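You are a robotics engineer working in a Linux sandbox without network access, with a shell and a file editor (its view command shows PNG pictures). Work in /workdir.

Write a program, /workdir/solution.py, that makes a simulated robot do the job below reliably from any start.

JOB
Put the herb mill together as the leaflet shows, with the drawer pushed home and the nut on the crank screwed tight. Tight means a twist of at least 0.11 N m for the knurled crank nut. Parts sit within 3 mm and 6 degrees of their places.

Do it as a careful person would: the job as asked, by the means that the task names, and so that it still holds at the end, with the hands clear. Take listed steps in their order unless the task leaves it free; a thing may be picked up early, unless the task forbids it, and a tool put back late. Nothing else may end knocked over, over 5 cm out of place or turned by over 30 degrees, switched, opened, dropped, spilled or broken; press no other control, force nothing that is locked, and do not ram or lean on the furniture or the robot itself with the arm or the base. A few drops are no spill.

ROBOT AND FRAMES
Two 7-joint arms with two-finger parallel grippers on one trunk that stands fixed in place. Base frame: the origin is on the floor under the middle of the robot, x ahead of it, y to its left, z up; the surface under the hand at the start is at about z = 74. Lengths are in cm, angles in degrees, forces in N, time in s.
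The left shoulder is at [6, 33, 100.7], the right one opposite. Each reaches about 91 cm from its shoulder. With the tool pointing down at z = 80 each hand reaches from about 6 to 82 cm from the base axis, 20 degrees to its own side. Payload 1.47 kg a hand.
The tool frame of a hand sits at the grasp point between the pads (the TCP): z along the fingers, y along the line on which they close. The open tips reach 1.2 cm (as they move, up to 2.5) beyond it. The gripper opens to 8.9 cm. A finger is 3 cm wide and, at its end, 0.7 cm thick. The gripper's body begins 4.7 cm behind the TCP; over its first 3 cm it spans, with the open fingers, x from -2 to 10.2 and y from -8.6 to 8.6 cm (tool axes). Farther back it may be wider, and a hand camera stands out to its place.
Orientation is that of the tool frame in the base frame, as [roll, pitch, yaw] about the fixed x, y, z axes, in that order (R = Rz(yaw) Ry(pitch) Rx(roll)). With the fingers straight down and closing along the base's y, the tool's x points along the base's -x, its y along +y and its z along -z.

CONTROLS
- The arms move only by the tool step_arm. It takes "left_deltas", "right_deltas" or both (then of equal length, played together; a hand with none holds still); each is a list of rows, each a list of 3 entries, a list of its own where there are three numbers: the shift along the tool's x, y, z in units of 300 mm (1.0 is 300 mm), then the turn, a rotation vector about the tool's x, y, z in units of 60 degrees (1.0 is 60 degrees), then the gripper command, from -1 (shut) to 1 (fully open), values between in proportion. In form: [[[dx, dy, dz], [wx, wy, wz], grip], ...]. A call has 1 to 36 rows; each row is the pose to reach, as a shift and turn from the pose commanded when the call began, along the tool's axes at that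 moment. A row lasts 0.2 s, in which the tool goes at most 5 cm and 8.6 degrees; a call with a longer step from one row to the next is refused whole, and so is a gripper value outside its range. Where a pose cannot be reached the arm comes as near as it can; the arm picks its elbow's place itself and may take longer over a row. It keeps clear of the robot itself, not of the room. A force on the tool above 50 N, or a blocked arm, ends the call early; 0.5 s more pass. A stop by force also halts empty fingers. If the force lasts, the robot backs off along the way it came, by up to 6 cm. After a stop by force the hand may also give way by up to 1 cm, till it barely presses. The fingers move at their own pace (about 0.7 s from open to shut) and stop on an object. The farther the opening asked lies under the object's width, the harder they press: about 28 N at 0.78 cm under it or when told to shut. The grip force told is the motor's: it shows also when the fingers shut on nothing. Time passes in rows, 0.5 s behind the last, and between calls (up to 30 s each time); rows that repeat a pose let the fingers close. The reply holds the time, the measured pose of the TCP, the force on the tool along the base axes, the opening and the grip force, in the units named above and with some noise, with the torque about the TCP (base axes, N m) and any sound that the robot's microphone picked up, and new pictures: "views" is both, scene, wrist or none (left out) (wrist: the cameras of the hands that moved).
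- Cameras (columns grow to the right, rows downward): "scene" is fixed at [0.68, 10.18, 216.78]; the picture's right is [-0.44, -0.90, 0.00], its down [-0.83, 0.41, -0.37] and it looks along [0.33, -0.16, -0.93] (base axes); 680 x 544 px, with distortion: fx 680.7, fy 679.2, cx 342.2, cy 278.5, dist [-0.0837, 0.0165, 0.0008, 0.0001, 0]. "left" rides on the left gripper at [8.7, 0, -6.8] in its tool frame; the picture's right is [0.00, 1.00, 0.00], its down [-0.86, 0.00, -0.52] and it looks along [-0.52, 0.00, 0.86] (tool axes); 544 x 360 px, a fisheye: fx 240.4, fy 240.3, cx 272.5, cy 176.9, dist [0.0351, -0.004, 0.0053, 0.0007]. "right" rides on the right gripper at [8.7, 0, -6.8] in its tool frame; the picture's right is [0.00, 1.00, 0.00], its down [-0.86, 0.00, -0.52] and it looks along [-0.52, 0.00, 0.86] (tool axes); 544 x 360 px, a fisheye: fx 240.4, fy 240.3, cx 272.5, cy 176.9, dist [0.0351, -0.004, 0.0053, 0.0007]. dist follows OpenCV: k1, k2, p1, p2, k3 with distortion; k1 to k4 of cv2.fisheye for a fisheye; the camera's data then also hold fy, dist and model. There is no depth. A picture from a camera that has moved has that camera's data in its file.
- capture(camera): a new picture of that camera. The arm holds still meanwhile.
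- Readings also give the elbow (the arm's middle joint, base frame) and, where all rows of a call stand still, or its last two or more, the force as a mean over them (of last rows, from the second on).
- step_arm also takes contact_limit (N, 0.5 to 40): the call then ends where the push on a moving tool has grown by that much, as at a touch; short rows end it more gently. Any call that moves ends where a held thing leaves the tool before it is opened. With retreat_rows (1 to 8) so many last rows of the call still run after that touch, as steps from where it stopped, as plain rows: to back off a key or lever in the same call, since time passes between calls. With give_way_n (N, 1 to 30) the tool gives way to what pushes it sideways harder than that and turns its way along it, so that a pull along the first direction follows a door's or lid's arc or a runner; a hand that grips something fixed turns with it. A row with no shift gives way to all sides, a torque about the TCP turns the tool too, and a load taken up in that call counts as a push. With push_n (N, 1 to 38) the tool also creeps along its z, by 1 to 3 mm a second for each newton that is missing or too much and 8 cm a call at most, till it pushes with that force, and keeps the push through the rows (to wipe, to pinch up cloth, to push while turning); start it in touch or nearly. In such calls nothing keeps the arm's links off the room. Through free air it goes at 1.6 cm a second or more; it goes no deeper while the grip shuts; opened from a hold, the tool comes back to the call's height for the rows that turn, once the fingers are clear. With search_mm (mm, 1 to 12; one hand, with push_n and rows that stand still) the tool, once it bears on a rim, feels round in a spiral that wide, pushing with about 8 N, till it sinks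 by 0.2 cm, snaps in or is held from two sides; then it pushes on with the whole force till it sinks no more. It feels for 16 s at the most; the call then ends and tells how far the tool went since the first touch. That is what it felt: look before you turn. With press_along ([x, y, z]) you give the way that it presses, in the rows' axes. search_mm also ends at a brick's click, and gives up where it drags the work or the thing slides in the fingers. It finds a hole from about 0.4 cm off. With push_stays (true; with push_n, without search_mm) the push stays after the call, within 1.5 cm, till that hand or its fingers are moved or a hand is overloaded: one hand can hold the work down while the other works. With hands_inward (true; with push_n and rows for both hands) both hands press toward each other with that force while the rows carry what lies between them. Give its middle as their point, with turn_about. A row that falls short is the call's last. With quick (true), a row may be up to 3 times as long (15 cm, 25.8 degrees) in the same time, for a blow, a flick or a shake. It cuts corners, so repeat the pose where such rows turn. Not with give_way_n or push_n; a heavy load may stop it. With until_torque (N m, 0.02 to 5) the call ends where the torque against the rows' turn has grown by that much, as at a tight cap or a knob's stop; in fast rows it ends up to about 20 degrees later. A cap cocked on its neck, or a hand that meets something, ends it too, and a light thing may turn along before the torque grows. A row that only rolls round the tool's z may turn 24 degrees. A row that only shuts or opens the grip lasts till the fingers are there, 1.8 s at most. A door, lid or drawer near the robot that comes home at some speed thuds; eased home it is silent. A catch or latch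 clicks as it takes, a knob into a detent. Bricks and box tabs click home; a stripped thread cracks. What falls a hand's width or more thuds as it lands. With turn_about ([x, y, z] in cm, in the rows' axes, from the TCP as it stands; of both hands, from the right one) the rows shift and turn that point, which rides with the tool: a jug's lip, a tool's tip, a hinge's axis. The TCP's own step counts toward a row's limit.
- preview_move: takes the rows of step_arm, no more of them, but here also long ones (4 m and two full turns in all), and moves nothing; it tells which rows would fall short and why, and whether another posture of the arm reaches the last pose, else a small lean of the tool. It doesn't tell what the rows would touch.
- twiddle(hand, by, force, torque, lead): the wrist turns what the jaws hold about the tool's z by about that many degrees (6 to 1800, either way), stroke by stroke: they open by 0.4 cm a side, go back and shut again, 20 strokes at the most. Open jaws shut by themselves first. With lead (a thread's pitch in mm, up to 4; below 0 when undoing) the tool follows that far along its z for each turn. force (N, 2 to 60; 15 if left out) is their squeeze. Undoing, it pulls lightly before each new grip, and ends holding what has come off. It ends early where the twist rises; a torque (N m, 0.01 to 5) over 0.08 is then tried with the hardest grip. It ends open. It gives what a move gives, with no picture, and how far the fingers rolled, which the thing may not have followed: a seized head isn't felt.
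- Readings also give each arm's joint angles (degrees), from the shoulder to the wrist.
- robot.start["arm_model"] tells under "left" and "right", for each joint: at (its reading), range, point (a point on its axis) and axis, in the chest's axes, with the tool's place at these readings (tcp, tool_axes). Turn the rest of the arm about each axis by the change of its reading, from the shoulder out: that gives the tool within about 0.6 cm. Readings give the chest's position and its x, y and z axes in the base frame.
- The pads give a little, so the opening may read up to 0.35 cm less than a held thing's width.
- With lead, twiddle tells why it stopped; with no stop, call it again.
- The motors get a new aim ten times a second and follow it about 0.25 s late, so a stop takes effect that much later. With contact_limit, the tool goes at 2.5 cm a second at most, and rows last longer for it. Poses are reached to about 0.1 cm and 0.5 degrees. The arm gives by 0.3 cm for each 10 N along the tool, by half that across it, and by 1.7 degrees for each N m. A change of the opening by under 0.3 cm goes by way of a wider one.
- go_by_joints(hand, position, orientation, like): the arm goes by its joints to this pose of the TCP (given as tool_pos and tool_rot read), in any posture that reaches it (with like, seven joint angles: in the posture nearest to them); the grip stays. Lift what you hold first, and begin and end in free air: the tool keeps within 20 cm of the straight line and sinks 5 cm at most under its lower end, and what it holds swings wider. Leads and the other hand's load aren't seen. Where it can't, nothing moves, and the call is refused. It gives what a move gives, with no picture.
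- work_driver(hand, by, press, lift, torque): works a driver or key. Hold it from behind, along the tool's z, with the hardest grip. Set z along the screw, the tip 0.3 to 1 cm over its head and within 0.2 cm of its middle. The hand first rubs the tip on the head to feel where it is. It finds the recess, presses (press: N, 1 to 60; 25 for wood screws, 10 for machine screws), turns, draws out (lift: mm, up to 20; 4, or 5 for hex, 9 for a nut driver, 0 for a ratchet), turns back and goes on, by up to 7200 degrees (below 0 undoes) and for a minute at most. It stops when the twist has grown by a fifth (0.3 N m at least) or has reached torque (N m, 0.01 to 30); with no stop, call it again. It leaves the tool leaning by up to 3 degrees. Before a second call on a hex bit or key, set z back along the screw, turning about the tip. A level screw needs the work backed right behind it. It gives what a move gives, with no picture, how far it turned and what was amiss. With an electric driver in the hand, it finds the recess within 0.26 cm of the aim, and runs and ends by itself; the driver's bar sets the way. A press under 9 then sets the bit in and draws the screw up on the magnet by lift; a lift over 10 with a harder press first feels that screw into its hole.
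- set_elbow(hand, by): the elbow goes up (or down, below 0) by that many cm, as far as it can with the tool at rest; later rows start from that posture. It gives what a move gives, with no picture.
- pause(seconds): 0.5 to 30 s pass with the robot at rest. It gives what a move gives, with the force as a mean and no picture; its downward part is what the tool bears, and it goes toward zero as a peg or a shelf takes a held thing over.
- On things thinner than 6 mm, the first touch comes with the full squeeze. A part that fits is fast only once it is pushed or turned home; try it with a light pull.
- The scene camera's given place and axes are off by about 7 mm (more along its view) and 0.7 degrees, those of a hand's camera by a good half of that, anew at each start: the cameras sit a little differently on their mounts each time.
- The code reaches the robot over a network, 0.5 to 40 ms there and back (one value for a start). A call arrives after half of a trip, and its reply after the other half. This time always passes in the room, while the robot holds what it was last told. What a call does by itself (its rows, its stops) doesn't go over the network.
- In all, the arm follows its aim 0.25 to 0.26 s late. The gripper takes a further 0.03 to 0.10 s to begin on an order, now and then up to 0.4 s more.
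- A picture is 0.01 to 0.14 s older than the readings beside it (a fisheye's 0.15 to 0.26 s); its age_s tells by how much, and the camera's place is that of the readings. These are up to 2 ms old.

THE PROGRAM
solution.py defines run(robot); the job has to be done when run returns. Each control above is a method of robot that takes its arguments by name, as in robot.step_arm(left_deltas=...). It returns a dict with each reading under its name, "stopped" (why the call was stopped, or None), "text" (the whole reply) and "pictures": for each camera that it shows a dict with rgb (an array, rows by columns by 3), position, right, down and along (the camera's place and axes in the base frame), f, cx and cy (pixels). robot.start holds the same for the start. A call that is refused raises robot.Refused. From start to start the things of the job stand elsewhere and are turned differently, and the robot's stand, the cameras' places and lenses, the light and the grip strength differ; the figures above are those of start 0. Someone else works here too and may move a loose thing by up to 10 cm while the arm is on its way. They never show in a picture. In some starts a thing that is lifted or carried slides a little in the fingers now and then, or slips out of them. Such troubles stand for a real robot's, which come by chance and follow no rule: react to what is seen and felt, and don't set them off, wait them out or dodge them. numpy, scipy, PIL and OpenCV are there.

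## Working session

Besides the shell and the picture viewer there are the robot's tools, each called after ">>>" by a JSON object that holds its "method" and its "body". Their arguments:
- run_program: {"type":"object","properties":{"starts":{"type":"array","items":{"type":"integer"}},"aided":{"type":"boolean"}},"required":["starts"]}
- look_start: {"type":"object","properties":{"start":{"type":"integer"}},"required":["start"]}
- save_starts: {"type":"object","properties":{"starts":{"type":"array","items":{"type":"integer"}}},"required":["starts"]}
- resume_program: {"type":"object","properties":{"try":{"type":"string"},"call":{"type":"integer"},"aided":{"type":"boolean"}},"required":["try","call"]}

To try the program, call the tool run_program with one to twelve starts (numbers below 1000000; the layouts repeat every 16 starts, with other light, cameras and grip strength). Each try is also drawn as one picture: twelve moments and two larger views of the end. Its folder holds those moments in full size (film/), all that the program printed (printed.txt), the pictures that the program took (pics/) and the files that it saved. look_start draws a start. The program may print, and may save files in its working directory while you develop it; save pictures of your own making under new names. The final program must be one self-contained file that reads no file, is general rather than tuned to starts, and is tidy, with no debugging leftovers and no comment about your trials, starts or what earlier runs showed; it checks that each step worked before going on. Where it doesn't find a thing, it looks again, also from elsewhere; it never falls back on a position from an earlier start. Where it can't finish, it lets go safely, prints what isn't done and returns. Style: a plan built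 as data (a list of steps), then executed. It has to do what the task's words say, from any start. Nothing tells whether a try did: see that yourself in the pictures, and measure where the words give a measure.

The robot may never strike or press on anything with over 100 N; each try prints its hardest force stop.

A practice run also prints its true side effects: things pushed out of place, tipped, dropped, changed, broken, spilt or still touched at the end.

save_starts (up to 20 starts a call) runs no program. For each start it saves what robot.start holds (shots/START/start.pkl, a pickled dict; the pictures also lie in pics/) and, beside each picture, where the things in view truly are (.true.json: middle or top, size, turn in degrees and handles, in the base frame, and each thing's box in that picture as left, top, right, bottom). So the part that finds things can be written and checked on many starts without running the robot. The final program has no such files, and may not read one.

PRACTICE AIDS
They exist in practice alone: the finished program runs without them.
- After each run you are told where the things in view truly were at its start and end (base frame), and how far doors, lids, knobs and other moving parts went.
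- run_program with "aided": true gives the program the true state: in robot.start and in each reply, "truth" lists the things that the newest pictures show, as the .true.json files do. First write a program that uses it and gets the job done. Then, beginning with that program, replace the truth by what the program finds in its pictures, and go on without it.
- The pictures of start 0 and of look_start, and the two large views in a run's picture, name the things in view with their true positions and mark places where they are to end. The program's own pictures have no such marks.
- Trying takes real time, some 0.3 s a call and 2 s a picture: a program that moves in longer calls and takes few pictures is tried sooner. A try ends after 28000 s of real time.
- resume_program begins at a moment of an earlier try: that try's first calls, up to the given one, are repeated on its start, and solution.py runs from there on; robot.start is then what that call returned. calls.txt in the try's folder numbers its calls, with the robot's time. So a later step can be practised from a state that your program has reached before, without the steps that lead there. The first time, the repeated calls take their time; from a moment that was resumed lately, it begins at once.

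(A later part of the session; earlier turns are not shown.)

```bash
cd /workdir && cat src/6_planning.py
```

```text
# ------------------------------------------------------------------------------------- planning

HOVER, TRAVEL_GAP, SHOVES = 5.0, 2.0, (5, 9)
MARGIN_COSTS = {1.5: 0, 0.75: 8, 0.3: 25, 0: 60}
LEANS = (0, 8, 16, 24, 32, 45, 58, 70, 90, 110, 122, 135, 148, 164, 180)
TIPPINGS = (0, 20, 35, 72, 80, 90, 180)
DRAWER_RELEASE = 3.9
BLOCKER_BEARINGS = (105, 95, 115, 85, 125, 75, 135)


def dip(heights, points):
    """How far some points lie under the top of the things on the table."""
    return float(np.max(heights[cells_of(points)] - points[:, 2]))


def lift_needed(heights, hand, tool, cloud):
    """How far the forearm, or a cloud of points that rides with the tool, dips into the things below it."""
    forearm = forearm_of(hand, tool)
    return dip(heights, np.vstack([place(tool, cloud), forearm[forearm[:, 2] < TABLE + TALLEST_MILL + 3]]))


def plan_route(heights, hand, line, cloud, keep_low):
    """Rows that follow a line of poses but pass over everything, straight or in a bow round what is tall."""
    start, goal = line[0], line[-1]
    across = np.cross(origin(goal) - origin(start), UP)
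    apart = np.abs(np.subtract.outer(range(len(line)), range(len(line))))
    routes = []
    for bow in (0, 0.2, -0.2, 0.4, -0.4):
        poses = [shift(*bow * np.sin(np.pi * i / (len(line) - 1)) * across) @ pose for i, pose in enumerate(line)]
        levels = np.array([pose[2, 3] for pose in poses])
        floors = np.full(len(poses), min(levels)) if keep_low else levels
        needs = np.maximum(levels + [lift_needed(heights, hand, pose, cloud) + TRAVEL_GAP for pose in poses], floors)
        needs[[0, -1]] = np.maximum(needs[[0, -1]], levels[[0, -1]])
        needs = np.max(needs - 2.5 * np.maximum(apart - 1, 0), axis=1)
        poses = [shift(z=need - level) @ pose for pose, need, level in zip(poses, needs, levels)]
        beyond = sum(norm(wrist_of(hand, pose)) > MOST_STRETCH or not reachable(hand, pose) for pose in poses)
        routes.append((10 * abs(bow) + np.mean(needs) + np.max(needs) + 3 * beyond, poses))
    poses = min(routes, key=lambda route: route[0])[1]
    stops = [start, poses[0], *poses, poses[-1], goal, goal]
    return [row for a, b in zip(stops, stops[1:]) for row in between(a, b, 4.6, 8.3)]


def aimed(target, distance, orientation):
    """The tool pose in an orientation from which the camera faces a target."""
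    eye = orientation @ MOUNT
    return shift(*target - distance * eye[:3, 2] - origin(eye)) @ orientation


def plan_viewpoint(scene, hand, target, distance, subject=(), turned=0, lean=30):
    """The free pose nearest to the wish from which, if at all, nothing but the subject stands before the target."""
    heights, screens = scene.ceiling(), scene.heights(0.5, subject)
    ahead, tools = bearing(hand, target), []
    options = product((0, 2, 4, 7, 10, 14), range(-120, 121, 30), range(0, 70, 5))
    for further, by, tipped in sorted(options, key=lambda o: 4 * o[0] + abs(o[1]) / 3 + abs(o[2] - lean)):
        tool = aimed(target, distance + further, pointing(ahead + turned + by, leaning(tipped, ahead)))
        if reachable(hand, tool) and lift_needed(heights, hand, tool, hand_cloud(FULL_OPENING)) < -TRAVEL_GAP:
            sight = target + np.linspace(0.12, 1, 60)[:, None] * (origin(tool @ MOUNT) - target)
            if dip(screens, sight) < 0:
                return tool
            tools.append(tool)
    if not tools:
        raise Setback(f"the {hand} hand finds no place to look from")
    return tools[0]


@dataclass
class Grasp:
    """A part in a hand: tool is the tool's pose in the part's frame, goal the pose the part is taken to.

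    sag is how much lower than that the part may hang.
    """
    name: str
    hand: str
    grip: Grip
    tool: np.ndarray
    goal: np.ndarray = None
    sag: float = 0.0

    def cloud(self):
        skin = place(inverse(self.tool), SHAPES[self.name].skin(0.4))
        return np.vstack([skin, 2 * skin + (0, 0, self.sag / 2)]) if self.sag else skin

    def clears_part(self):
        hand = place(self.tool, np.vstack([hand_cloud(self.grip.opening), hand_cloud(self.grip.width + 0.4)]))
        return not SHAPES[self.name].holds(hand[norm(hand) < 14], 0.05).any()


@lru_cache(maxsize=None)
def grasps_of(name, fitting):
    """Each way to hold a part, as (cost, grip, the tool's pose in the part's frame)."""
    part, grasps = PARTS[name], []
    leans = sorted({side * lean for lean in LEANS for side in (1, -1) if lean <= part.lean or not fitting})
    for rank, grip in enumerate(part.grips):
        for yaw, lean, aside, depth in product(grip.yaws, leans, (0, 0.9, -0.9), DEPTHS):
            cost = 12 * rank + 12 * abs(aside) + 25 * (DEPTHS[0] - depth)
            if not fitting or (grip.fits and (lean or not cost)):
                grasps.append((cost, grip, grip.tool(yaw, lean, aside, depth)))
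    return grasps


def approach_of(name, goal, fitting):
    """The poses that a part passes on its last stretch to a goal."""
    if not fitting:
        return [goal, shift(z=HOVER) @ goal]
    part = PARTS[name]
    entry = goal @ shift(*-(part.lead_in + 1.5) * np.array(part.way))
    return [goal @ shift(y=-DRAWER_RELEASE) if name == DRAWER else goal, entry, shift(z=1.5) @ entry]


def can_deliver(hand, grip, tool, poses, heights, spare=0.0):
    return (all(reachable(hand, pose @ tool, spare) for pose in poses)
            and all(lift_needed(heights, hand, pose @ tool, hand_cloud(grip.opening)) < -0.05 for pose in poses))


def can_raise(pose):
    """Whether some hand can take a part that lies on its side from the end that belongs on top."""
    top = heading(pose[:3, 2])
    tool = shift(*origin(pose) + 3 * UP) @ pointing(top, leaning(32, top + 180))
    return any(reachable(hand, shift(z=HOVER) @ tool, 1) for hand in HANDS)


def plan_goal(grasp, goals, heights, fitting, tipping=0):
    """The best of some goals to which a grasp can take its part. tipping tilts the part about the pads."""
    name, hand, tool = grasp.name, grasp.hand, grasp.tool
    if tipping:
        tip_over = min((turn(*side * tipping * tool[:3, 1]) for side in (1, -1)), key=lambda by: (by @ tool)[2, 2])
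        if place(resting(name, tip_over) @ tool, hand_cloud(grasp.grip.opening))[:, 2].min() < TABLE:
            return None
        goals = [(cost, lying(name, tip_over, *place(goal, SHAPES[name].middle)[:2], yaw_of(goal)))
                 for cost, goal in goals]
        goals = [(cost, goal) for cost, goal in goals if tipping != 90 or can_raise(goal)]
    for _, goal in sorted(goals, key=lambda goal: goal[0] + abs(twist(hand, goal[1] @ tool)) / 25):
        if can_deliver(hand, grasp.grip, tool, approach_of(name, goal, fitting), heights):
            return goal
    return None


def free_grasps(scene, name, hands, fitting):
    """The grasps for which there is room where the part lies, best first."""
    pose, options = scene.pose(name), []
    on_axis = norm((origin(pose) - origin(scene.pose(BODY)))[:2]) < 1
    around = {margin: scene.heights(margin, [name, *scene.mill()] if on_axis else [name]) for margin in MARGIN_COSTS}
    for hand, (cost, grip, tool) in product(hands, grasps_of(name, fitting)):
        at = pose @ tool
        if at[2, 2] < -0.5 and abs(at[2, 1]) < 0.5 and reachable(hand, at) and reachable(hand, shift(z=HOVER) @ at):
            cost += angle_between(at[:3, 2], -UP) + 30 * abs(at[2, 1])
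            cost += abs(twist(hand, at)) / 25 + norm(wrist_of(hand, at)) / 4
            options += [(cost + extra, margin, Grasp(name, hand, grip, tool)) for margin, extra in MARGIN_COSTS.items()]
    seen = set()
    for _, margin, grasp in sorted(options, key=lambda option: option[0]):
        hand, grip, at, key = grasp.hand, grasp.grip, pose @ grasp.tool, (grasp.hand, id(grasp.tool))
        clouds = map(hand_cloud, (grip.opening, (grip.opening + grip.width) / 2, grip.width))
        if key not in seen and all(lift_needed(around[margin], hand, at, cloud) < -0.05 for cloud in clouds):
            seen.add(key)
            if grasp.clears_part():
                yield grasp


def plan_grasp(scene, name, goals, fitting):
    """The best grasp that is free both at the part and at one of the goals listed for its hand.

    A part that has fallen over is set down as nearly upright as the hand can turn it in one go.
    """
    heights = scene.heights(0.75, [name, *scene.mill()] if fitting else [name])
    tilt = 0 if fitting or name == SPINDLE else tilt_of(scene.pose(name))
    for tipping in (angle for angle in TIPPINGS if angle < tilt - 30 or angle == 90 * round(tilt / 90)):
        for grasp in free_grasps(scene, name, goals, fitting):
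            grasp.goal = plan_goal(grasp, goals[grasp.hand], heights, fitting, tipping)
            if grasp.goal is not None:
                return grasp
    return None


def hands_for(name):
    """The right hand screws the nut, since the left one has to block the crank."""
    return ("right",) if name == NUT else HANDS


def fitters(name, body, heights, spare=0.0):
    """The hands that can fit a part with the body in a pose."""
    grip = PARTS[name].grips[0]
    upright = [(grip, grip.tool(yaw)) for yaw in grip.yaws]
    seat = seats_of(name, body)[0]
    return [hand for hand in hands_for(name)
            if any(can_deliver(hand, *grasp, approach_of(name, seat, True), heights, spare) for grasp in upright)]


def elbow_room(free):
    """How far each cell is from the nearest one that is not free."""
    return cv2.distanceTransform(np.uint8(free), cv2.DIST_L2, 5) * CELL


def plan_spots(scene, name, site, keep_out):
    """Bare places from which a part can be taken and fitted, for each hand that might bring it there."""
    shape, heights = SHAPES[name], scene.heights(0.75, [name])
    takers = fitters(name, site, scene.heights(0.75, [name, *scene.movable()]))
    attitude = PARTS[name].fallen[0] if name == SPINDLE else np.eye(4)
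    grasps = [grasp for grasp in grasps_of(name, True) if (attitude @ grasp[2])[2, 2] < -0.85
              and abs((attitude @ grasp[2])[2, 1]) < 0.1]

    def handy(pose):
        return any(can_deliver(hand, grip, tool, approach_of(name, pose, False), heights, spare=1)
                   and any(reachable(hand, seat @ tool) for seat in seats_of(name, site))
                   for hand, (_, grip, tool) in product(takers, grasps))

    radius = norm(((shape.points - shape.middle) @ attitude[:3, :3].T)[:, :2]).max()
    room = elbow_room(scene.bare & (heights < TABLE + 0.1) & ~keep_out) - radius
    ranges = {hand: norm((CELLS - SHOULDER[hand])[..., :2]) for hand in HANDS}
    fair = (room > 1.8) & (elbow_room(heights < TABLE + 7) > 12)
    fair &= np.any([np.abs(ranges[hand] - 48) < 14 for hand in takers], axis=0)
    distances = norm((CELLS - place(scene.pose(name), shape.middle))[..., :2])
    spots = {hand: [] for hand in HANDS}
    for hand in HANDS:
        costs = distances / 4 + 2 * np.maximum(5 - room, 0) + np.abs(ranges[hand] - 52) / 4
        costs[~fair | (np.abs(ranges[hand] - 50) > 16) | (SIDE[hand] * CELLS[..., 1] < 4 - MOST_CROSSING)] = np.inf
        for _ in range(4):
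            cell = np.unravel_index(costs.argmin(), GRID)
            if np.isfinite(costs[cell]):
                poses = [lying(name, attitude, *CELLS[cell][:2], yaw) for yaw in range(0, 360, 30)]
                spots[hand] += [(costs[cell], pose) for pose in poses if handy(pose)]
                costs[norm(CELLS - CELLS[cell]) < 7] = np.inf
        if name == SPINDLE and norm(origin(scene.pose(name)) - origin(scene.stand)) > 1:
            spots[hand] += [(0, scene.stand @ turn(z=yaw)) for yaw in ROUND]
    return spots


def plan_shove(scene, name):
    """Shut fingers push a part that no hand can take further into the open. Returns (hand, start, end)."""
    points, fingers = place(scene.pose(name), SHAPES[name].points), hand_cloud(0.0)
    middle, floor = points.mean(axis=0), points[:, 2].min()
    others, everything = scene.heights(0.3, [name]), scene.heights(0.3)
    room = np.minimum(elbow_room(scene.table & (others < TABLE + 2)), 12)
    leans = [np.zeros(3)] + [leaning(angle, way) for angle in (20, 40) for way in range(0, 360, 45)]

    def cost(way, length):
        track = points + np.linspace(1, length, 8)[:, None, None] * towards(way)
        return 60 * np.mean(others[cells_of(track)] > floor + 0.2) - room[cells_of(track[-1])].mean()

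    for way, length in sorted(product(range(0, 360, 15), SHOVES), key=lambda option: cost(*option))[:30]:
        in_line = points[np.abs((points - middle) @ towards(way + 90)) < 0.8]
        behind = middle + (np.min((in_line - middle) @ towards(way), initial=0) - 2) * towards(way)
        for lean, yaw, rise in product(leans, SQUARELY, (0.25, 1.2)):
            start = shift(*behind[:2]) @ pointing(way + yaw, lean) @ shift(z=-tip(0))
            start = shift(z=floor + rise - place(start, fingers)[:, 2].min()) @ start
            end = shift(*length * towards(way)) @ start
            if floor + rise + 0.4 < in_line[:, 2].max(initial=0) and dip(everything, place(start, fingers)) < 0:
                for hand in HANDS:
                    if (all(reachable(hand, shift(z=z) @ pose) for pose in (start, end) for z in (0, HOVER))
                            and all(lift_needed(others, hand, at, fingers) < 0 for at in between(start, end, 1, 8))):
                        return hand, start, end
    raise Setback(f"no hand can get at the {name}")


def work_area(body, site):
    """The cells that the body crosses on its way to the site, and those the drawer needs in front of it."""
    base = Box(6.6, 6.6, 0).corners()
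    runway = Box(5, (-19, -6), 0).corners()
    return area_of(np.vstack([place(body, base), place(site, base)]), 2) | area_of(place(site, runway), 2)


def in_the_way(scene, area, spared=()):
    return [name for name in scene.loose()
            if name not in spared and area[cells_of(place(scene.pose(name), SHAPES[name].points))].any()]


PUSH_OPENING, PUSH_SLACK = 6.0, 2.4


def plan_push(body, site, heights):
    """Open fingers hook behind a side or a corner of the body's top and draw it. Returns (hand, start, end)."""
    line = origin(site) - origin(body)
    yaw = heading(-line) + wrap(yaw_of(body) - heading(-line), 45)
    edge = 7.7 - PUSH_OPENING / 2 if abs(wrap(yaw - yaw_of(body), 90)) > 20 else 5.45
    behind = origin(body) + (edge + 0.7) * towards(yaw) + BODY_TOP * UP
    start = shift(*behind) @ pointing(yaw, leaning(24, yaw)) @ shift(x=1.47)
    end = shift(*line * (1 + PUSH_SLACK / norm(line))) @ start
    poses = [shift(z=HOVER) @ start, start, end, shift(z=HOVER) @ end]
    track = [start, *between(start, end, 3, 8)]
    for hand in sorted(HANDS, key=lambda hand: norm(wrist_of(hand, start))):
        if (all(reachable(hand, pose) for pose in poses)
                and all(lift_needed(heights, hand, pose, hand_cloud(PUSH_OPENING)) < 0 for pose in track)):
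            return hand, start, end
    return None


def plan_site(scene):
    """Where to build the mill: a place near the body at which both hands can work. Returns (site, push)."""
    body = scene.pose(BODY)
    fixed = scene.heights(0.75, scene.movable())
    spindle = [SPINDLE] if is_flat(scene.pose(SPINDLE)) else []

    def workable(site, spare):
        tops = {hand: shift(*origin(site) + 26.5 * UP) @ pointing(bearing(hand, origin(site))) for hand in HANDS}
        return all(reachable(hand, top, spare) for hand, top in tops.items()) and fitters(DRAWER, site, fixed, spare)

    if workable(body, 0.3):
        return body, None
    options = []
    for x, y in product(range(42, 63, 2), range(-14, 15, 2)):
        site = standing(x, y, yaw_of(body))
        distance, takers = norm(origin(site) - origin(body)), workable(site, 2.0)
        if distance > 1.5 and takers:
            base = Box(6.6, 6.6, 0).corners()
            track = area_of(np.vstack([place(body, base), place(site, base)]), 0.5) & ~area_of(place(body, base), 0.75)
            push = plan_push(body, site, fixed)
            if push and (scene.ground[track] == TABLE).all() and scene.table[track].all():
                crowd = len(in_the_way(scene, work_area(body, site), spindle))
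                handover = nearest_hand(origin(scene.pose(DRAWER))) not in takers
                options.append((distance + 6 * (crowd + handover), site, push))
    if not options:
        raise Setback("there is no place to build the mill that both hands reach")
    return min(options, key=lambda option: option[0])[1:]
```

```bash
cd /workdir && cat src/1_core.py src/3_vision.py
```

```text
"""Puts the herb mill together with two arms and their hand cameras.

Lengths are in cm, angles in degrees and forces in N. A pose is a 4 x 4 matrix in the base frame.
The job is the list PLAN at the end of this file; run() executes it step by step.
"""
from contextlib import suppress
from dataclasses import dataclass, replace
from functools import lru_cache
from itertools import product

import cv2
import numpy as np
from scipy.spatial.transform import Rotation

TABLE = 74.0
HANDS = ("left", "right")
SIDE = {"left": 1, "right": -1}
OTHER = {"left": "right", "right": "left"}
UP = np.array([0.0, 0.0, 1.0])


class Setback(Exception):
    """A step did not work out. The plan looks at the table again and repeats the step."""


# ---------------------------------------------------------------------------------------- poses

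def shift(x=0.0, y=0.0, z=0.0):
    pose = np.eye(4)
    pose[:3, 3] = x, y, z
    return pose


def turn(x=0.0, y=0.0, z=0.0):
    """The pose that turns by a rotation vector."""
    pose = np.eye(4)
    pose[:3, :3] = cv2.Rodrigues(np.radians(np.array([x, y, z], float)))[0]
    return pose


def turn_of(pose):
    return np.degrees(cv2.Rodrigues(np.ascontiguousarray(pose[:3, :3]))[0].ravel())


def inverse(pose):
    back = np.eye(4)
    back[:3, :3] = pose[:3, :3].T
    back[:3, 3] = -pose[:3, 3] @ pose[:3, :3]
    return back


def place(pose, points):
    return np.asarray(points, float) @ pose[:3, :3].T + pose[:3, 3]


def origin(pose):
    return pose[:3, 3]


def norm(vectors):
    return np.linalg.norm(vectors, axis=-1)


def wrap(angle, period=360):
    return (angle + period / 2) % period - period / 2


def heading(vector):
    return np.degrees(np.arctan2(vector[1], vector[0]))


def towards(angle):
    return np.array([np.cos(np.radians(angle)), np.sin(np.radians(angle)), 0.0])


def angle_between(a, b):
    return np.degrees(np.arccos(np.clip(a @ b, -1, 1)))


def standing(x, y, yaw=0.0, z=TABLE):
    return shift(x, y, z) @ turn(z=yaw)


def yaw_of(pose):
    return heading(pose[:3, 0])


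def tilt_of(pose):
    return angle_between(pose[:3, 2], UP)


def pointing(yaw=0.0, lean=(0.0, 0.0, 0.0)):
    """A tool that points down with its camera towards yaw, then leans by a level rotation vector."""
    return turn(*lean) @ turn(z=yaw) @ turn(x=180)


def leaning(angle, bearing):
    """The lean that swings the fingers of such a tool towards a bearing."""
    return angle * towards(bearing - 90)


def yaw_and_lean(tool):
    axis = np.cross(-UP, tool[:3, 2])
    lean = axis / max(norm(axis), 1e-9) * angle_between(tool[:3, 2], -UP)
    return yaw_of(turn(*-lean) @ tool), lean


# --------------------------------------------------------------------------------------- vision

MOUNT = np.array([[0, -0.8558, -0.5173, 8.68], [1, 0, 0, 0], [0, -0.5173, 0.8558, -6.76], [0, 0, 0, 1]])
IMAGE_CIRCLE, LAST_ROW = 262, 322


class View:
    """A picture from a hand camera. mounts holds the cameras' poses on the tools, as calibrated."""

    def __init__(self, picture, hand, tool, width, mounts):
        self.lens, self.hand, self.tool, self.width, self.mounts = picture, hand, tool, width, mounts
        self.image = cv2.GaussianBlur(picture["rgb"].astype(np.float32), (0, 0), 0.6)
        rows, columns = np.indices(self.image.shape[:2])
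        self.framed = (np.hypot(columns - picture["cx"], rows - picture["cy"]) < IMAGE_CIRCLE)
        self.framed &= (rows > 4) & (rows < LAST_ROW)
        self.framed[:, [0, -1]] = False
        self.fingers = [place(tool, block.corners()) for block in finger_blocks(width)]

    @property
    def eye(self):
        return self.tool @ self.mounts[self.hand]

    def project(self, points):
        x, y, z = np.moveaxis(place(inverse(self.eye), points), -1, 0)
        radius = np.maximum(np.hypot(x, y), 1e-9)
        off_axis = np.minimum(np.arctan2(radius, z), 1.5)
        scale = off_axis * np.polyval([*self.lens["dist"][::-1], 1], off_axis ** 2) / radius
        return np.stack([self.lens["f"] * scale * x + self.lens["cx"],
                         self.lens["fy"] * scale * y + self.lens["cy"]], axis=-1)

    def pixels_of(self, points):
        """The rows and columns of points, kept within the picture."""
        height, width = self.framed.shape
        columns, rows = np.moveaxis(self.project(points).round().astype(int), -1, 0)
        return np.clip(rows, 0, height - 1), np.clip(columns, 0, width - 1)

    def covered_by(self, clouds):
        """The pixels taken up by convex things, each given as points."""
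        mask = np.zeros(self.framed.shape, np.uint8)
        for points in clouds:
            hull = cv2.convexHull(self.project(points).round().astype(np.int32))
            cv2.fillConvexPoly(mask, hull, 1)
            cv2.polylines(mask, [hull], True, 1, 5)
        return mask > 0

    def shows(self, points):
        """Which points lie in the picture and are not behind the fingers."""
        pixels = self.pixels_of(points)
        beside = np.abs(place(inverse(self.tool), points)[:, 1]) > self.width / 2 - 0.05
        return self.framed[pixels] & ~(beside & self.covered_by(self.fingers)[pixels])

    def colours(self, pixels):
        pixels = pixels.astype(np.float32)
        return cv2.remap(self.image, pixels[..., 0], pixels[..., 1], cv2.INTER_CUBIC)

    def seek_edges(self, pixels, normals, reach):
        """Looks across each expected edge for a real one: how far off it is and how clear, 0 to 1."""
        steps = np.arange(-reach - 1, reach + 1.01, 0.5)
        line = pixels[:, None] + normals[:, None] * steps[:, None]
        along = normals[:, None, ::-1] * [1, -1]
        profile = sum(self.colours(line + k * along) for k in (-1, 0, 1)) / 3
        slope = norm(profile[:, 2:] - profile[:, :-2]) / (profile.mean(axis=(1, 2))[:, None] + 25)
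        before, middle, after = slope[:, :-2], slope[:, 1:-1], slope[:, 2:]
        steps = steps[2:-2]
        merit = np.minimum(middle, 0.25) ** 0.7 * np.exp(-0.5 * (steps / (0.6 * reach)) ** 2)
        merit *= (middle > before) & (middle >= after)
        best = np.arange(len(pixels)), merit.argmax(axis=1)
        bend = np.minimum(before[best] - 2 * middle[best] + after[best], -1e-6)
        clarity = np.clip((middle[best] - 0.03) / 0.1, 0, 1) * (merit[best] > 0)
        return (steps[best[1]] + 0.25 * (before[best] - after[best]) / bend) * (clarity > 0), clarity

    def match(self, shape, pose, reach, covers=()):
        """The shape's visible edge points, with how each one's picture moves across its edge."""
        eye = origin(self.eye)
        local, along = shape.edges(place(inverse(pose), eye))
        points, along = place(pose, local), along @ pose[:3, :3].T
        seen = self.shows(points)
        for other, at in [(shape, pose), *covers]:
            seen[seen] = ~other.hides(place(inverse(at), points[seen]), place(inverse(at), eye))
        points, along = points[seen], along[seen]
        pixels = self.project(points)
        moves = np.stack([self.project(points + 0.01 * axis) - pixels for axis in np.eye(3)], axis=1) / 0.01
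        tangents = np.einsum("ni,nij->nj", along, moves)
        kept = norm(tangents) > 0.3 * self.lens["f"] / norm(points - eye)
        if not kept.any():
            return np.zeros((0, 3)), np.zeros((0, 3)), np.zeros(0), np.zeros(0)
        normals = tangents[kept, ::-1] * [-1, 1] / norm(tangents[kept])[:, None]
        gradients = np.einsum("nij,nj->ni", moves[kept], normals)
        return (points[kept], gradients, *self.seek_edges(pixels[kept], normals, reach))


def nudged(pose, change):
    return pose @ shift(*change[:3]) @ turn(*change[3:])


def fit(views, shape, pose, slack, reaches=(5, 3, 2, 2), covers=(), pivot=None, mount_slack=None):
    """Moves a shape until its edges lie on those in the views.

    slack is the doubt about the pose: three shifts and three turns about the pivot. With mount_slack
    the cameras' mounts are corrected too. Returns the pose and the share of its edges that were found.
    """
    def effect(points, gradients, frame):
        turning = np.radians(np.cross(points - origin(frame), gradients))
        return np.c_[gradients @ frame[:3, :3], turning @ frame[:3, :3]]

    pivot = shift(*origin(pose)) if pivot is None else pivot
    offset, mounts = inverse(pivot) @ pose, views[0].mounts
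    first_mounts = dict(mounts)
    doubts = np.r_[slack, mount_slack, mount_slack] if mount_slack else np.array(slack)
    stiffness, state, support = 0.3 / np.maximum(doubts, 1e-4) ** 2, np.zeros(len(doubts)), 0.0
    for reach in reaches:
        rows, gaps, clarities = [], [], []
        for view in views:
            points, gradients, gap, clarity = view.match(shape, pose, reach, covers)
            row = effect(points, gradients, nudged(pivot, state[:6]))
            if mount_slack:
                row = np.hstack([row] + [-effect(points, gradients, view.eye) * (view.hand == h) for h in HANDS])
            rows.append(row), gaps.append(gap), clarities.append(clarity)
        rows, gaps, clarities = np.vstack(rows), np.concatenate(gaps), np.concatenate(clarities)
        if len(gaps) < 6:
            return pose, 0.0
        change = np.zeros(len(state))
        for _ in range(8):
            weights = clarities ** 2 / (1 + ((gaps - rows @ change) / (0.2 * reach)) ** 2)
            change = np.linalg.solve(rows.T @ (rows * weights[:, None]) + np.diag(stiffness),
                                     rows.T @ (weights * gaps) - stiffness * state)
        state += change
        pose = nudged(pivot, state[:6]) @ offset
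        if mount_slack:
            mounts.update({h: nudged(first_mounts[h], c) for h, c in zip(HANDS, state[6:].reshape(2, 6))})
        support = np.mean(clarities * np.exp(-0.5 * ((gaps - rows @ change) / 0.8) ** 2))
    return pose, support


CELL, CORNER, GRID = 0.25, np.array([16.0, -72.0]), (352, 592)
CELLS = np.dstack([*(CORNER[:, None, None] + CELL * np.indices(GRID)), np.full(GRID, TABLE)])
LEVEL, DIRECTIONS, BORDER = 0.4, 8, 96


def cells_of(points):
    """Row and column in the maps of the table."""
    cells = np.round((np.asarray(points)[..., :2] - CORNER) / CELL).astype(int)
    return tuple(np.moveaxis(np.clip(cells, 0, np.array(GRID) - 1), -1, 0))


def disc(radius):
    size = 2 * int(round(radius / CELL)) + 1
    return cv2.getStructuringElement(cv2.MORPH_ELLIPSE, (size, size))


def edge_field(colours, faint):
    """The cosine and sine of twice the direction of the edge at each pixel, scaled by its clarity."""
    light = np.log(colours + 25)
    dx, dy = (cv2.Sobel(light, cv2.CV_32F, *order, scale=1 / 8) for order in ((1, 0), (0, 1)))
    xx, xy, yy = (cv2.transform(a * b, np.ones((1, 3))) for a, b in ((dx, dx), (dx, dy), (dy, dy)))
    return np.array([yy - xx, -2 * xy]) / (xx + yy + faint ** 2)


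class Overview:
    """Several views laid over each other on level planes, in which things are sought by their edges."""

    def __init__(self, views, solid=()):
        self.views, self.levels, self.directed = views, {}, {}
        self.masks = [np.float32(view.framed & ~view.covered_by([*view.fingers, *solid])) for view in views]

    def flattened(self, z):
        """Each view's colours on the plane at a height, with a weight for how well it sees there."""
        rows, columns = np.indices((GRID[0] // 8, GRID[1] // 8)) * 8 + 3.5
        points = np.stack([CORNER[0] + CELL * rows, CORNER[1] + CELL * columns, np.full_like(rows, z)], axis=-1)
        for view, mask in zip(self.views, self.masks):
            sight = origin(view.eye) - points
            coarse = np.dstack([view.project(points), (sight[..., 2] / norm(sight)) ** 3]).astype(np.float32)
            x, y, weight = cv2.split(cv2.resize(coarse, GRID[::-1]))
            yield (cv2.remap(view.image, x, y, cv2.INTER_LINEAR, borderMode=cv2.BORDER_REPLICATE),
                   weight * cv2.remap(mask, x, y, cv2.INTER_NEAREST))

    def edge_map(self, level, direction):
        """How clearly an edge runs in one direction on one level; edges across it count against it."""
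        if level not in self.levels:
            total, weights = 0, 0.3
            for colours, weight in self.flattened(TABLE + level * LEVEL):
                total, weights = total + weight * edge_field(colours, 0.08), weights + weight
            self.levels[level] = total / weights
        if (level, direction) not in self.directed:
            cosine, sine, _ = towards(360 * direction / DIRECTIONS).tolist()
            chart = sine * self.levels[level][1] - cosine * self.levels[level][0]
            self.directed[level, direction] = np.pad(chart, BORDER)
        return self.directed[level, direction]

    def outline_terms(self, shape, pose):
        """The maps and offsets that score a shape's level edges, as seen from above."""
        eye = place(inverse(pose), origin(pose) + 200 * UP)
        points, along = shape.edges(eye)
        kept = (np.abs(along @ pose[2, :3]) < 0.4) & ~shape.hides(points, eye)
        points, along = place(pose, points[kept]), along[kept] @ pose[:3, :3].T
        every = len(points) // 120 + 1
        return [(self.edge_map(round((point[2] - TABLE) / LEVEL), round(heading(way) * DIRECTIONS / 180) % DIRECTIONS),
                 point[:2]) for point, way in zip(points[::every], along[::every])]

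    def search(self, poses, terms, allowed, count):
        """Slides each pose over the table and returns the best few places as (score, pose)."""
        best, which = np.full(GRID, -1, np.float32), np.zeros(GRID, int)
        for index, pose in enumerate(poses):
            score, summands = np.zeros(GRID, np.float32), terms(pose)
            for chart, offset in summands:
                row, column = BORDER + np.round(offset / CELL).astype(int)
                score += chart[row:row + GRID[0], column:column + GRID[1]]
            score /= len(summands)
            which[score > best] = index
            np.maximum(best, score, out=best)
        best[~allowed] = -1
        peaks = np.argwhere((best == cv2.dilate(best, np.ones((13, 13)))) & (best > 0.05))
        peaks = sorted(map(tuple, peaks), key=lambda cell: -best[cell])[:count]
        return [(best[cell], shift(*CORNER + CELL * np.array(cell)) @ poses[which[cell]]) for cell in peaks]

    def search_shape(self, shape, poses, allowed, count):
        return self.search(poses, lambda pose: self.outline_terms(shape, pose), allowed, count)

    def foreign(self):
        """How much each spot differs in hue from the table top, from 0 to 1."""
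        colours, weights = map(np.array, zip(*self.flattened(TABLE)))
        hues = (colours[..., 0] - colours[..., 2]) / (colours.sum(axis=-1) + 10)
        for hand in {view.hand for view in self.views}:
            own = [view.hand == hand for view in self.views]
            hues[own] /= np.percentile(hues[own][weights[own] > 0.4], 75)
        differences = np.clip(3 * np.abs(hues - 1) - 1.2, 0, 1)
        return ((weights * differences).sum(axis=0) + 0.02) / (weights.sum(axis=0) + 0.02)
```

```bash
cd /workdir && cat src/5_scene.py src/4_arms.py
```

```text
# ---------------------------------------------------------------------------------------- scene

SEARCH_ORDER = (SPINDLE, DRAWER, HOPPER, COVER, CRANK, RING, NUT)

# The doubt about a pose in a fit: three shifts and three turns.
FLAT, FREE = (0.5, 0.5, 0, 0, 0, 5), (0.5, 0.5, 0.4, 6, 6, 5)
NEAR, SLIDING = (0.03, 0.03, 0.02, 0.5, 0.5, 0.5), (0.3, 0.03, 0.4, 0.5, 5, 0.5)

# Points on the label of the body's front, and points on the dark rim to both sides of it.
LABEL = np.array([[[side * x, -5.47, z] for side, x, z in product((1, -1), np.linspace(*span, 6), (7.5, 7.8, 8.1, 8.4))]
                  for span in ((0.3, 3.2), (4.2, 5))])


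def is_flat(pose):
    return tilt_of(pose) < 0.1


def stamp(heights, points):
    np.maximum.at(heights, cells_of(points), points[:, 2])


def area_of(points, margin=0.0):
    """The cells of the table under the convex hull of some points."""
    area = np.zeros(GRID, np.uint8)
    cv2.fillConvexPoly(area, cv2.convexHull(np.stack(cells_of(points)[::-1], axis=-1).astype(np.int32)), 1)
    return cv2.dilate(area, disc(margin)) > 0


def label_evidence(views, body):
    """Above zero if the brass label that marks the front is on the -y face, below if that face is plain."""
    points, evidence = place(body, LABEL), 0.0
    for view in views:
        sight = origin(view.eye) - points.mean(axis=(0, 1))
        weight = 30 * (-(sight @ body[:3, 1]) / norm(sight) - 0.2) / norm(sight)
        if weight > 0 and view.shows(points.reshape(-1, 3)).all():
            label, beside = view.colours(view.project(points)).mean(axis=1)
            evidence += weight * ((label - beside) @ [1, 1, -2] / (beside.sum() + 30) - 0.1)
    return evidence


class Scene:
    """What has been seen of the table and the things on it."""

    def __init__(self):
        self.poses = {}
        self.seated = {}
        self.fallen = {}
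        self.boards = []
        self.stand = None
        self.complete = False
        self.ground = np.full(GRID, TABLE, np.float32)
        self.table = np.ones(GRID, bool)
        self.bare = np.zeros(GRID, bool)

    def pose(self, name):
        """Loose things are kept in the base frame, seated parts in the body's."""
        return self.poses[BODY] @ self.seated[name] if name in self.seated else self.poses[name]

    def seat(self, name, pose):
        self.poses.pop(name, None)
        self.seated[name] = inverse(self.poses[BODY]) @ pose

    def forget(self, name):
        self.poses.pop(name, None)
        self.seated.pop(name, None)

    def lose(self, name, pose):
        """Notes that a part lies in some unknown way near a pose."""
        self.fallen[name] = place(pose, SHAPES[name].middle)

    def loose(self):
        return [name for name in self.poses if name != BODY]

    def mill(self):
        return [BODY, *self.seated]

    def movable(self):
        """Everything but a spindle that waits in its stand: there is no other place to put that."""
        return [name for name in self.poses if name != SPINDLE] + list(self.seated)

    def things(self, without=()):
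        things = [(SHAPES[name], self.pose(name)) for name in [*self.poses, *self.seated] if name not in without]
        return things if self.stand is None else things + [(STAND, self.stand)]

    def heights(self, margin, without=()):
        """The top of everything on the table, widened by a margin."""
        heights = self.ground.copy()
        for shape, pose in self.things(without):
            stamp(heights, place(pose, shape.skin(0.2)))
        return cv2.dilate(heights, disc(margin))

    def ceiling(self):
        """What a travelling hand stays above. Parts not yet found may be anywhere."""
        return np.maximum(self.heights(2.0), np.float32(TABLE + (0 if self.complete else TALLEST_PART)))

    def map_table(self, views):
        """Finds the table top, the wall beside it, the leaflet and the two boards."""
        overview = Overview(views, [place(pose, shape.points) for shape, pose in self.things(self.loose())])
        foreign = overview.foreign()
        wood = cv2.morphologyEx(np.uint8(foreign < 0.3), cv2.MORPH_OPEN, disc(1))
        _, patches, sizes, _ = cv2.connectedComponentsWithStats(wood)
        if len(sizes) < 2:
            raise Setback("the table top is not in view")
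        self.bare = patches == 1 + sizes[1:, cv2.CC_STAT_AREA].argmax()
        self.table = area_of(CELLS[self.bare])
        self.ground = np.full(GRID, TABLE, np.float32)
        self.map_wall()
        self.map_leaflet(overview, foreign)
        self.map_boards(overview)

    def map_boards(self, overview):
        found = overview.search_shape(BOARD, [standing(0, 0, yaw) for yaw in range(0, 180, 3)], self.table, 2)
        self.boards = [fit(overview.views, BOARD, pose, FLAT, (4, 3, 2))[0] for score, pose in found if score > 0.5]
        for board in self.boards:
            outside = (np.abs(place(inverse(board), CELLS)) - BOARD.high)[..., :2].max(axis=-1)
            self.ground[outside < 0.1] = TABLE + BOARD_RIM
            self.ground[outside < -0.6] = TABLE + BOARD_FLOOR

    def map_wall(self):
        rows = np.flatnonzero((np.abs(CELLS[:, 0, 0] - 60) < 16) & self.table.any(axis=1))
        edge = np.polyfit(CELLS[rows, 0, 0], [CELLS[row, self.table[row], 1].max() for row in rows], 1)
        self.ground[CELLS[..., 1] > np.maximum(np.polyval(edge, CELLS[..., 0]), 56)] = TABLE + 40

    def map_leaflet(self, overview, foreign):
        """The leaflet stands behind the work and leans back. Its foot has wood in front and at both ends."""
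        chart = np.pad(2 * foreign - 1, BORDER)
        sheet = [(x, y, 0) for x in (0.5, 1.5, 3) for y in range(-20, 21, 2)]
        around = [(-x, y, 0) for x, y, _ in sheet] + [(x, y, 0) for x in (-1, 0, 1) for y in (-23, -22, 22, 23)]
        opposite = -chart

        def terms(pose):
            return [(chart, p[:2]) for p in place(pose, sheet)] + [(opposite, p[:2]) for p in place(pose, around)]

        allowed = self.table & (CELLS[..., 0] > 70)
        for score, foot in overview.search([standing(0, 0, yaw) for yaw in range(-20, 21, 2)], terms, allowed, 1):
            if score > 0.5:
                x, y, _ = np.moveaxis(place(inverse(foot), CELLS), -1, 0)
                under = (np.abs(y) < 22) & (x > -0.5)
                self.ground[under] = TABLE + np.minimum(2 * x[under] + 2, 27)

    def search_body(self, views):
        """Where the body roughly stands. Its turn is known up to quarter turns, unless it was seen before."""
        starts = [standing(0, 0, yaw) for yaw in range(0, 90, 5)]
        for score, body in Overview(views).search_shape(SHAPES[BODY], starts, self.table, 1):
            if score > 0.24:
                before = yaw_of(self.poses.get(BODY, body))
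                return body @ turn(z=90 * round(wrap(before - yaw_of(body)) / 90))
        return None

    def best_turn(self, name, views, pose, covers):
        """Turns a nearly round thing about its axis till its small features match."""
        detail, turns = DETAILS[name]
        trials = [fit(views, detail, pose @ turn(z=by), (0, 0, 0, 0, 0, 3), (2,),
                      [*covers, (SHAPES[name], pose @ turn(z=by))], pose) for by in turns]
        return max(trials, key=lambda trial: trial[1])[0]

    def measure(self, name, views, pose, slack, reaches=(5, 3, 2, 2), pivot=None, held=()):
        """Fits one thing to the views, minding what stands in front of it. Returns its pose and support."""
        covers = [(shape, at) for shape, at in [*self.things([name]), *held] if norm(origin(at) - origin(pose)) < 25]
        pivot = shift(*place(pose, SHAPES[name].middle)) if pivot is None else pivot
        return fit(views, SHAPES[name], pose, slack, reaches, covers, pivot)

    def in_plain_sight(self, name, view):
        """Whether a thing is near, seen from well above and not behind another."""
        points, eye = place(self.pose(name), SHAPES[name].points[::5]), origin(view.eye)
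        sight = eye - points.mean(axis=0)
        seen = view.shows(points)
        for shape, at in self.things([name]):
            seen &= ~shape.hides(place(inverse(at), points), place(inverse(at), eye))
        return seen.mean() > 0.7 and norm(sight) < 40 and sight[2] > 0.65 * norm(sight)

    def over_body(self):
        return area_of(place(self.pose(BODY), Box(5.45, 5.45, 0).corners()))

    def lay_flat(self, name, pose):
        """The pose in which a part stands on the table, a board or its stand."""
        ground = self.ground[cells_of(place(pose, SHAPES[name].middle))] - TABLE
        floor = STAND_FLOOR if name == SPINDLE else BOARD_FLOOR if ground > 0.4 else 0
        return standing(*origin(pose)[:2], yaw_of(pose), TABLE + floor)

    def clashes(self, name, pose):
        skin = place(pose, SHAPES[name].skin(0.4))
        return any(shape.holds(place(inverse(at), skin), 0.1).mean() > 0.03
                   for shape, at in self.things([name]) if shape is not STAND or name != SPINDLE)

    def match(self, name, views, pose):
        """Fits a part freely, and standing flat if that is as good. Returns (support, pose)."""
        middle = place(pose, [SHAPES[name].middle])
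        views = sorted((view for view in views if view.shows(middle)[0]),
                       key=lambda view: norm(origin(view.eye) - middle[0]))[:4]
        if not views:
            return 0.0, pose
        pose, support = self.measure(name, views, pose, FREE, (4, 3, 2, 2))
        flat = self.lay_flat(name, pose)
        if tilt_of(pose) < 15 and abs(pose[2, 3] - flat[2, 3]) < 1.5:
            level = tilt_of(pose) < 2.5 and abs(pose[2, 3] - flat[2, 3]) < 0.45
            flat, flat_support = self.measure(name, views, flat, FLAT, (2, 2))
            if flat_support > support - (0.15 if level else 0.05):
                return max(support, flat_support), flat
        return support, pose

    def find_part(self, name, overview, area, hints):
        """The best match for a part that stands about upright in an area, as (support, pose)."""
        shape = SHAPES[name]
        yaws = np.arange(0, 360, 80 / norm(shape.high - shape.low)) if name in (DRAWER, CRANK) else (0,)
        floors = (STAND_FLOOR,) if name == SPINDLE else (0, BOARD_FLOOR)
        starts = [lying(name, np.eye(4), 0, 0, yaw, TABLE + floor) for yaw in yaws for floor in floors]
        found = [pose for _, pose in overview.search_shape(shape, starts, area, 10) if not self.clashes(name, pose)]
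        matches = [self.match(name, overview.views, pose) for pose in hints + found[:4]]
        return max(matches, key=lambda match: match[0], default=(0.0, None))

    def start_hunt(self, name, views):
        """Edges on the leaflet, the wall, the stand and the rims of the boards tell nothing about a lost part."""
        rims = cv2.morphologyEx(self.ground, cv2.MORPH_GRADIENT, disc(0.25)) > 0.1
        dull = rims | (self.ground > TABLE + 2) | (cv2.erode(np.uint8(self.table), disc(2)) == 0)
        ignored = [np.c_[CELLS[dull][:, :2], np.minimum(self.ground[dull], TABLE + 27)]]
        ignored += [] if self.stand is None else [place(self.stand, STAND.skin(0.2))]
        strays = [Strays(view, self.things([name]), np.vstack(ignored)) for view in views]
        return Hunt(SHAPES[name], strays, self.heights(0.25, [name]))

    def suspects(self, name, views):
        """The few spots at which the views show most signs of something unknown."""
        hunt, density = self.start_hunt(name, views), np.zeros(GRID)
        area = self.table & (cv2.dilate(self.ground, disc(2)) < TABLE + 2)
        density[area] = hunt.density(area)
        peaks = np.argwhere((density == cv2.dilate(density, disc(5))) & (density > 0.01))
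        peaks = sorted(map(tuple, peaks), key=lambda cell: -density[cell])[:3]
        return [np.r_[CELLS[cell][:2], hunt.heights[cell] + 1.5] for cell in peaks]

    def hunt(self, name, views, point, radius):
        """The likeliest poses of a part near a point, however it lies or leans, as (score, support, pose)."""
        shape, things, hunt = SHAPES[name], self.things([name]), self.start_hunt(name, views)
        area = norm((CELLS - point)[..., :2]) < radius
        poses = hunt.search(area, [np.eye(4), *PARTS[name].fallen], 5)
        if self.over_body()[cells_of(point)]:
            poses += seats_of(name, self.pose(BODY))
        if name == SPINDLE and self.stand is not None and norm((origin(self.stand) - point)[:2]) < radius:
            poses.append(self.stand)
        if name == RING:
            poses += [pose @ shift(z=2 * shape.middle[2]) @ UPSIDE_DOWN for pose in poses[:1]]
            poses = [self.best_turn(RING, views, self.match(RING, views, pose)[1], things) for pose in poses]
        matches = [self.match(name, views, pose) for pose in poses]
        hits = [(hunt.score_of(pose), support, pose) for support, pose in matches]
        return sorted(hits, key=lambda hit: -hit[0] * hit[1])

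    def note(self, name, pose):
        """Enters a part that has been found, be it loose, in its stand or in its seat."""
        self.poses[name] = pose
        self.fallen.pop(name, None)
        if name != NUT and tilt_of(pose) < 10 and norm(origin(pose) - place(self.pose(BODY), PARTS[name].seat)) < 0.3:
            self.seat(name, pose)
        elif name == SPINDLE and is_flat(pose):
            self.square_with_board()

    def square_with_board(self):
        """The spindle's square is too small to make out. In its stand it is taken to be square with the board."""
        x, y, z = origin(self.poses[SPINDLE])
        board = min(self.boards, key=lambda pose: norm(origin(pose) - (x, y, z)), default=np.eye(4))
        self.stand = self.poses[SPINDLE] = standing(x, y, yaw_of(board), z)

    def find_parts(self, views):
        """Finds the upright loose parts anew. Returns the names of those not found.

        Of the parts that have fallen, only the spindle cannot be mistaken for upright when it is not.
        """
        earlier = {name: self.poses.pop(name) for name in self.loose()}
        overview = Overview(views, [place(pose, shape.points) for shape, pose in self.things() if shape is not STAND])
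        area = self.table & (self.ground < TABLE + 2) & ~self.over_body()
        sought = [name for name in SEARCH_ORDER if name not in self.seated]
        for name in (name for name in sought if name not in self.fallen or name == SPINDLE):
            support, pose = self.find_part(name, overview, area, [earlier[name]] if name in earlier else [])
            if support > 0.5:
                self.note(name, pose)
        return [name for name in sought if name not in self.poses]


# ----------------------------------------------------------------------------------------- arms

SHOULDER = {"left": np.array([6.0, 33.0, 100.7]), "right": np.array([6.0, -33.0, 100.7])}
UPPER_ARM, FOREARM, FOREARM_CRANK, HAND_LENGTH, WRIST_OFFSET = 29.8, 35.1, 12.8, 24.7, 7.6
LEAST_STRETCH, MOST_STRETCH, LEAST_BEND, MOST_TWIST, MOST_CROSSING = 22, 62.8, 12, 125, 20
REST = {hand: shift(56, 44 * SIDE[hand], 103) @ pointing() for hand in HANDS}
REST_JOINTS, WIDEST_ELBOW = [-12, 6, 0, 99, 0, 75, -12], 46
UNDERSIDE = np.array([(-back, (5 + back / 5) * side, 2 * side ** 2 - 5.5)
                      for back in range(-4, 25) for side in np.linspace(-1, 1, 15)])
SHORT = "the arm does not reach that far"


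def bearing(hand, point):
    return heading(point - SHOULDER[hand])


def nearest_hand(point):
    return min(HANDS, key=lambda hand: norm(point - SHOULDER[hand]))


def twist(hand, tool):
    """How far the camera is turned from the direction in which the arm stretches."""
    return wrap(yaw_and_lean(tool)[0] - bearing(hand, origin(tool)))


def wrist_of(hand, tool):
    """The line from the shoulder to the wrist."""
    arm = origin(tool) - HAND_LENGTH * tool[:3, 2] - SHOULDER[hand]
    across = arm - (arm @ tool[:3, 2]) * tool[:3, 2]
    return arm - WRIST_OFFSET * across / norm(across)


def forearm_slope(wrist):
    """How steeply, in radians, the line from the raised elbow to the wrist rises."""
    stretch = norm(wrist)
    inner = np.arccos(min((stretch ** 2 + FOREARM ** 2 - UPPER_ARM ** 2) / (2 * stretch * FOREARM), 1))
    return np.arcsin(wrist[2] / stretch) - inner


def forearm_of(hand, tool):
    """Points all over the underside of the forearm. They fan out because the elbow may swing aside."""
    wrist = wrist_of(hand, tool)
    slope, ahead = forearm_slope(wrist), heading(wrist)
    axes = np.array([np.cos(slope) * towards(ahead) + np.sin(slope) * UP, towards(ahead + 90), UP])
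    return SHOULDER[hand] + wrist + UNDERSIDE @ axes


def reachable(hand, tool, spare=0.0):
    """Whether the arm gets there with its elbow up and its wrist well bent, so that it keeps its posture."""
    wrist = wrist_of(hand, tool)
    if not LEAST_STRETCH < norm(wrist) < MOST_STRETCH - spare or SIDE[hand] * tool[1, 3] < -MOST_CROSSING:
        return False
    slope = forearm_slope(wrist) - np.radians(FOREARM_CRANK)
    below = np.sin(slope) * towards(heading(wrist)) - np.cos(slope) * UP
    return angle_between(tool[:3, 2], below) < 90 - LEAST_BEND and abs(twist(hand, tool)) < MOST_TWIST


def between(start, goal, step, swing):
    """The poses along the shortest way from start to goal."""
    line, rotation = origin(goal) - origin(start), turn_of(inverse(start) @ goal)
    count = int(np.ceil(max(norm(line) / step, norm(rotation) / swing, 1)))
    return [shift(*t * line) @ start @ turn(*t * rotation) for t in np.arange(1, count + 1) / count]


class Arms:
    """Moves the two hands by absolute poses and keeps their latest readings."""

    def __init__(self, robot):
        self.robot = robot
        self.reading = robot.start
        self.aim = {hand: self.pose(hand) for hand in HANDS}
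        self.grip = {hand: FULL_OPENING for hand in HANDS}

    def pose(self, hand):
        roll, pitch, yaw = self.reading[f"{hand}_tool_rot"]
        return shift(*self.reading[f"{hand}_tool_pos"]) @ turn(z=yaw) @ turn(y=pitch) @ turn(x=roll)

    def width(self, hand):
        return self.reading[f"{hand}_grip_width"]

    def sweep(self, hand, goal):
        """The poses from here to a goal, with the wrist turning the way round that its range allows."""
        start, wrist = self.aim[hand], SIDE[hand] * self.reading[f"{hand}_joint angles"][6]
        yaw = wrist + wrap(twist(hand, start) - wrist) + bearing(hand, origin(start))
        roll = twist(hand, goal) + bearing(hand, origin(goal)) - yaw
        lean = yaw_and_lean(start)[1]
        line, tipping = origin(goal) - origin(start), yaw_and_lean(goal)[1] - lean
        count = int(np.ceil(max(norm(line) / 3, np.hypot(norm(tipping), abs(roll) + norm(tipping) / 3) / 8, 1)))
        return [shift(*origin(start) + t * line) @ pointing(yaw + t * roll, lean + t * tipping)
                for t in np.linspace(0, 1, count + 1)]

    def play(self, paths, **options):
        """Runs one list of poses for each hand given. Returns why it ended early, or None."""
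        count = max(len(path) for path in paths.values())
        for first in range(0, count, 36):
            rows = {}
            for hand, path in paths.items():
                poses = [path[min(i, len(path) - 1)] for i in range(first, min(first + 36, count))]
                grip = float(np.clip(2 * self.grip[hand] / FULL_OPENING - 1, -1, 1))
                steps = [inverse(self.aim[hand]) @ pose for pose in poses]
                rows[f"{hand}_deltas"] = [[(origin(step) / 30).tolist(), (turn_of(step) / 60).tolist(), grip]
                                          for step in steps]
            self.reading = self.robot.step_arm(**rows, **options)
            ends = {hand: path[min(first + 36, len(path)) - 1] for hand, path in paths.items()}
            errors = [inverse(end) @ self.pose(hand) for hand, end in ends.items()]
            short = "out of reach" in self.reading["text"] and any(
                norm(origin(error)) > 0.5 or norm(turn_of(error)) > 2 for error in errors)
            stopped = self.reading["stopped"] or (SHORT if short else None)
            yielded = "push_n" in options or "give_way_n" in options
            self.aim.update({hand: self.pose(hand) for hand in paths} if stopped or yielded else ends)
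            if stopped:
                return stopped
        return None

    def move(self, hand, goal, step=3.0, swing=8.0, hold=0, **options):
        return self.play({hand: between(self.aim[hand], goal, step, swing) + hold * [goal]}, **options)

    def nudge(self, hand, by, **options):
        return self.move(hand, shift(*by) @ self.aim[hand], **options)

    def set_grip(self, hand, width):
        self.grip[hand] = width
        self.play({hand: [self.aim[hand]]})

    def home_in(self, hand, goal, lever=(0, 0, 0), loose=np.zeros(3)):
        """Repeats small moves until a point that rides with the tool is in place, except along loose."""
        for _ in range(4):
            self.move(hand, goal, step=1.5)
            error = place(self.pose(hand), lever) - place(goal, lever)
            error -= loose * (error @ loose)
            if norm(error) < 0.05:
                break
            self.aim[hand] = shift(*error * 0.6) @ self.aim[hand]

    def twiddle(self, hand, **options):
        self.reading = self.robot.twiddle(hand=hand, **options)
        self.aim[hand], self.grip[hand] = self.pose(hand), self.width(hand)
        return self.reading["stopped"]

    def winding(self, hand):
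        """How far the upper arm has rolled away from its resting posture."""
        return abs(self.reading[f"{hand}_joint angles"][2])

    def tuck_elbow(self, hand):
        if SIDE[hand] * self.reading[f"{hand}_elbow"][1] > WIDEST_ELBOW:
            self.reading = self.robot.set_elbow(hand=hand, by=10)

    def straighten(self, hand):
        """Gives a resting arm its resting posture back."""
        if self.winding(hand) > 20:
            self.reading = self.robot.go_by_joints(hand=hand, position=origin(REST[hand]).tolist(),
                                                   orientation=[180, 0, 0], like=REST_JOINTS)
            self.aim[hand] = self.pose(hand)
```

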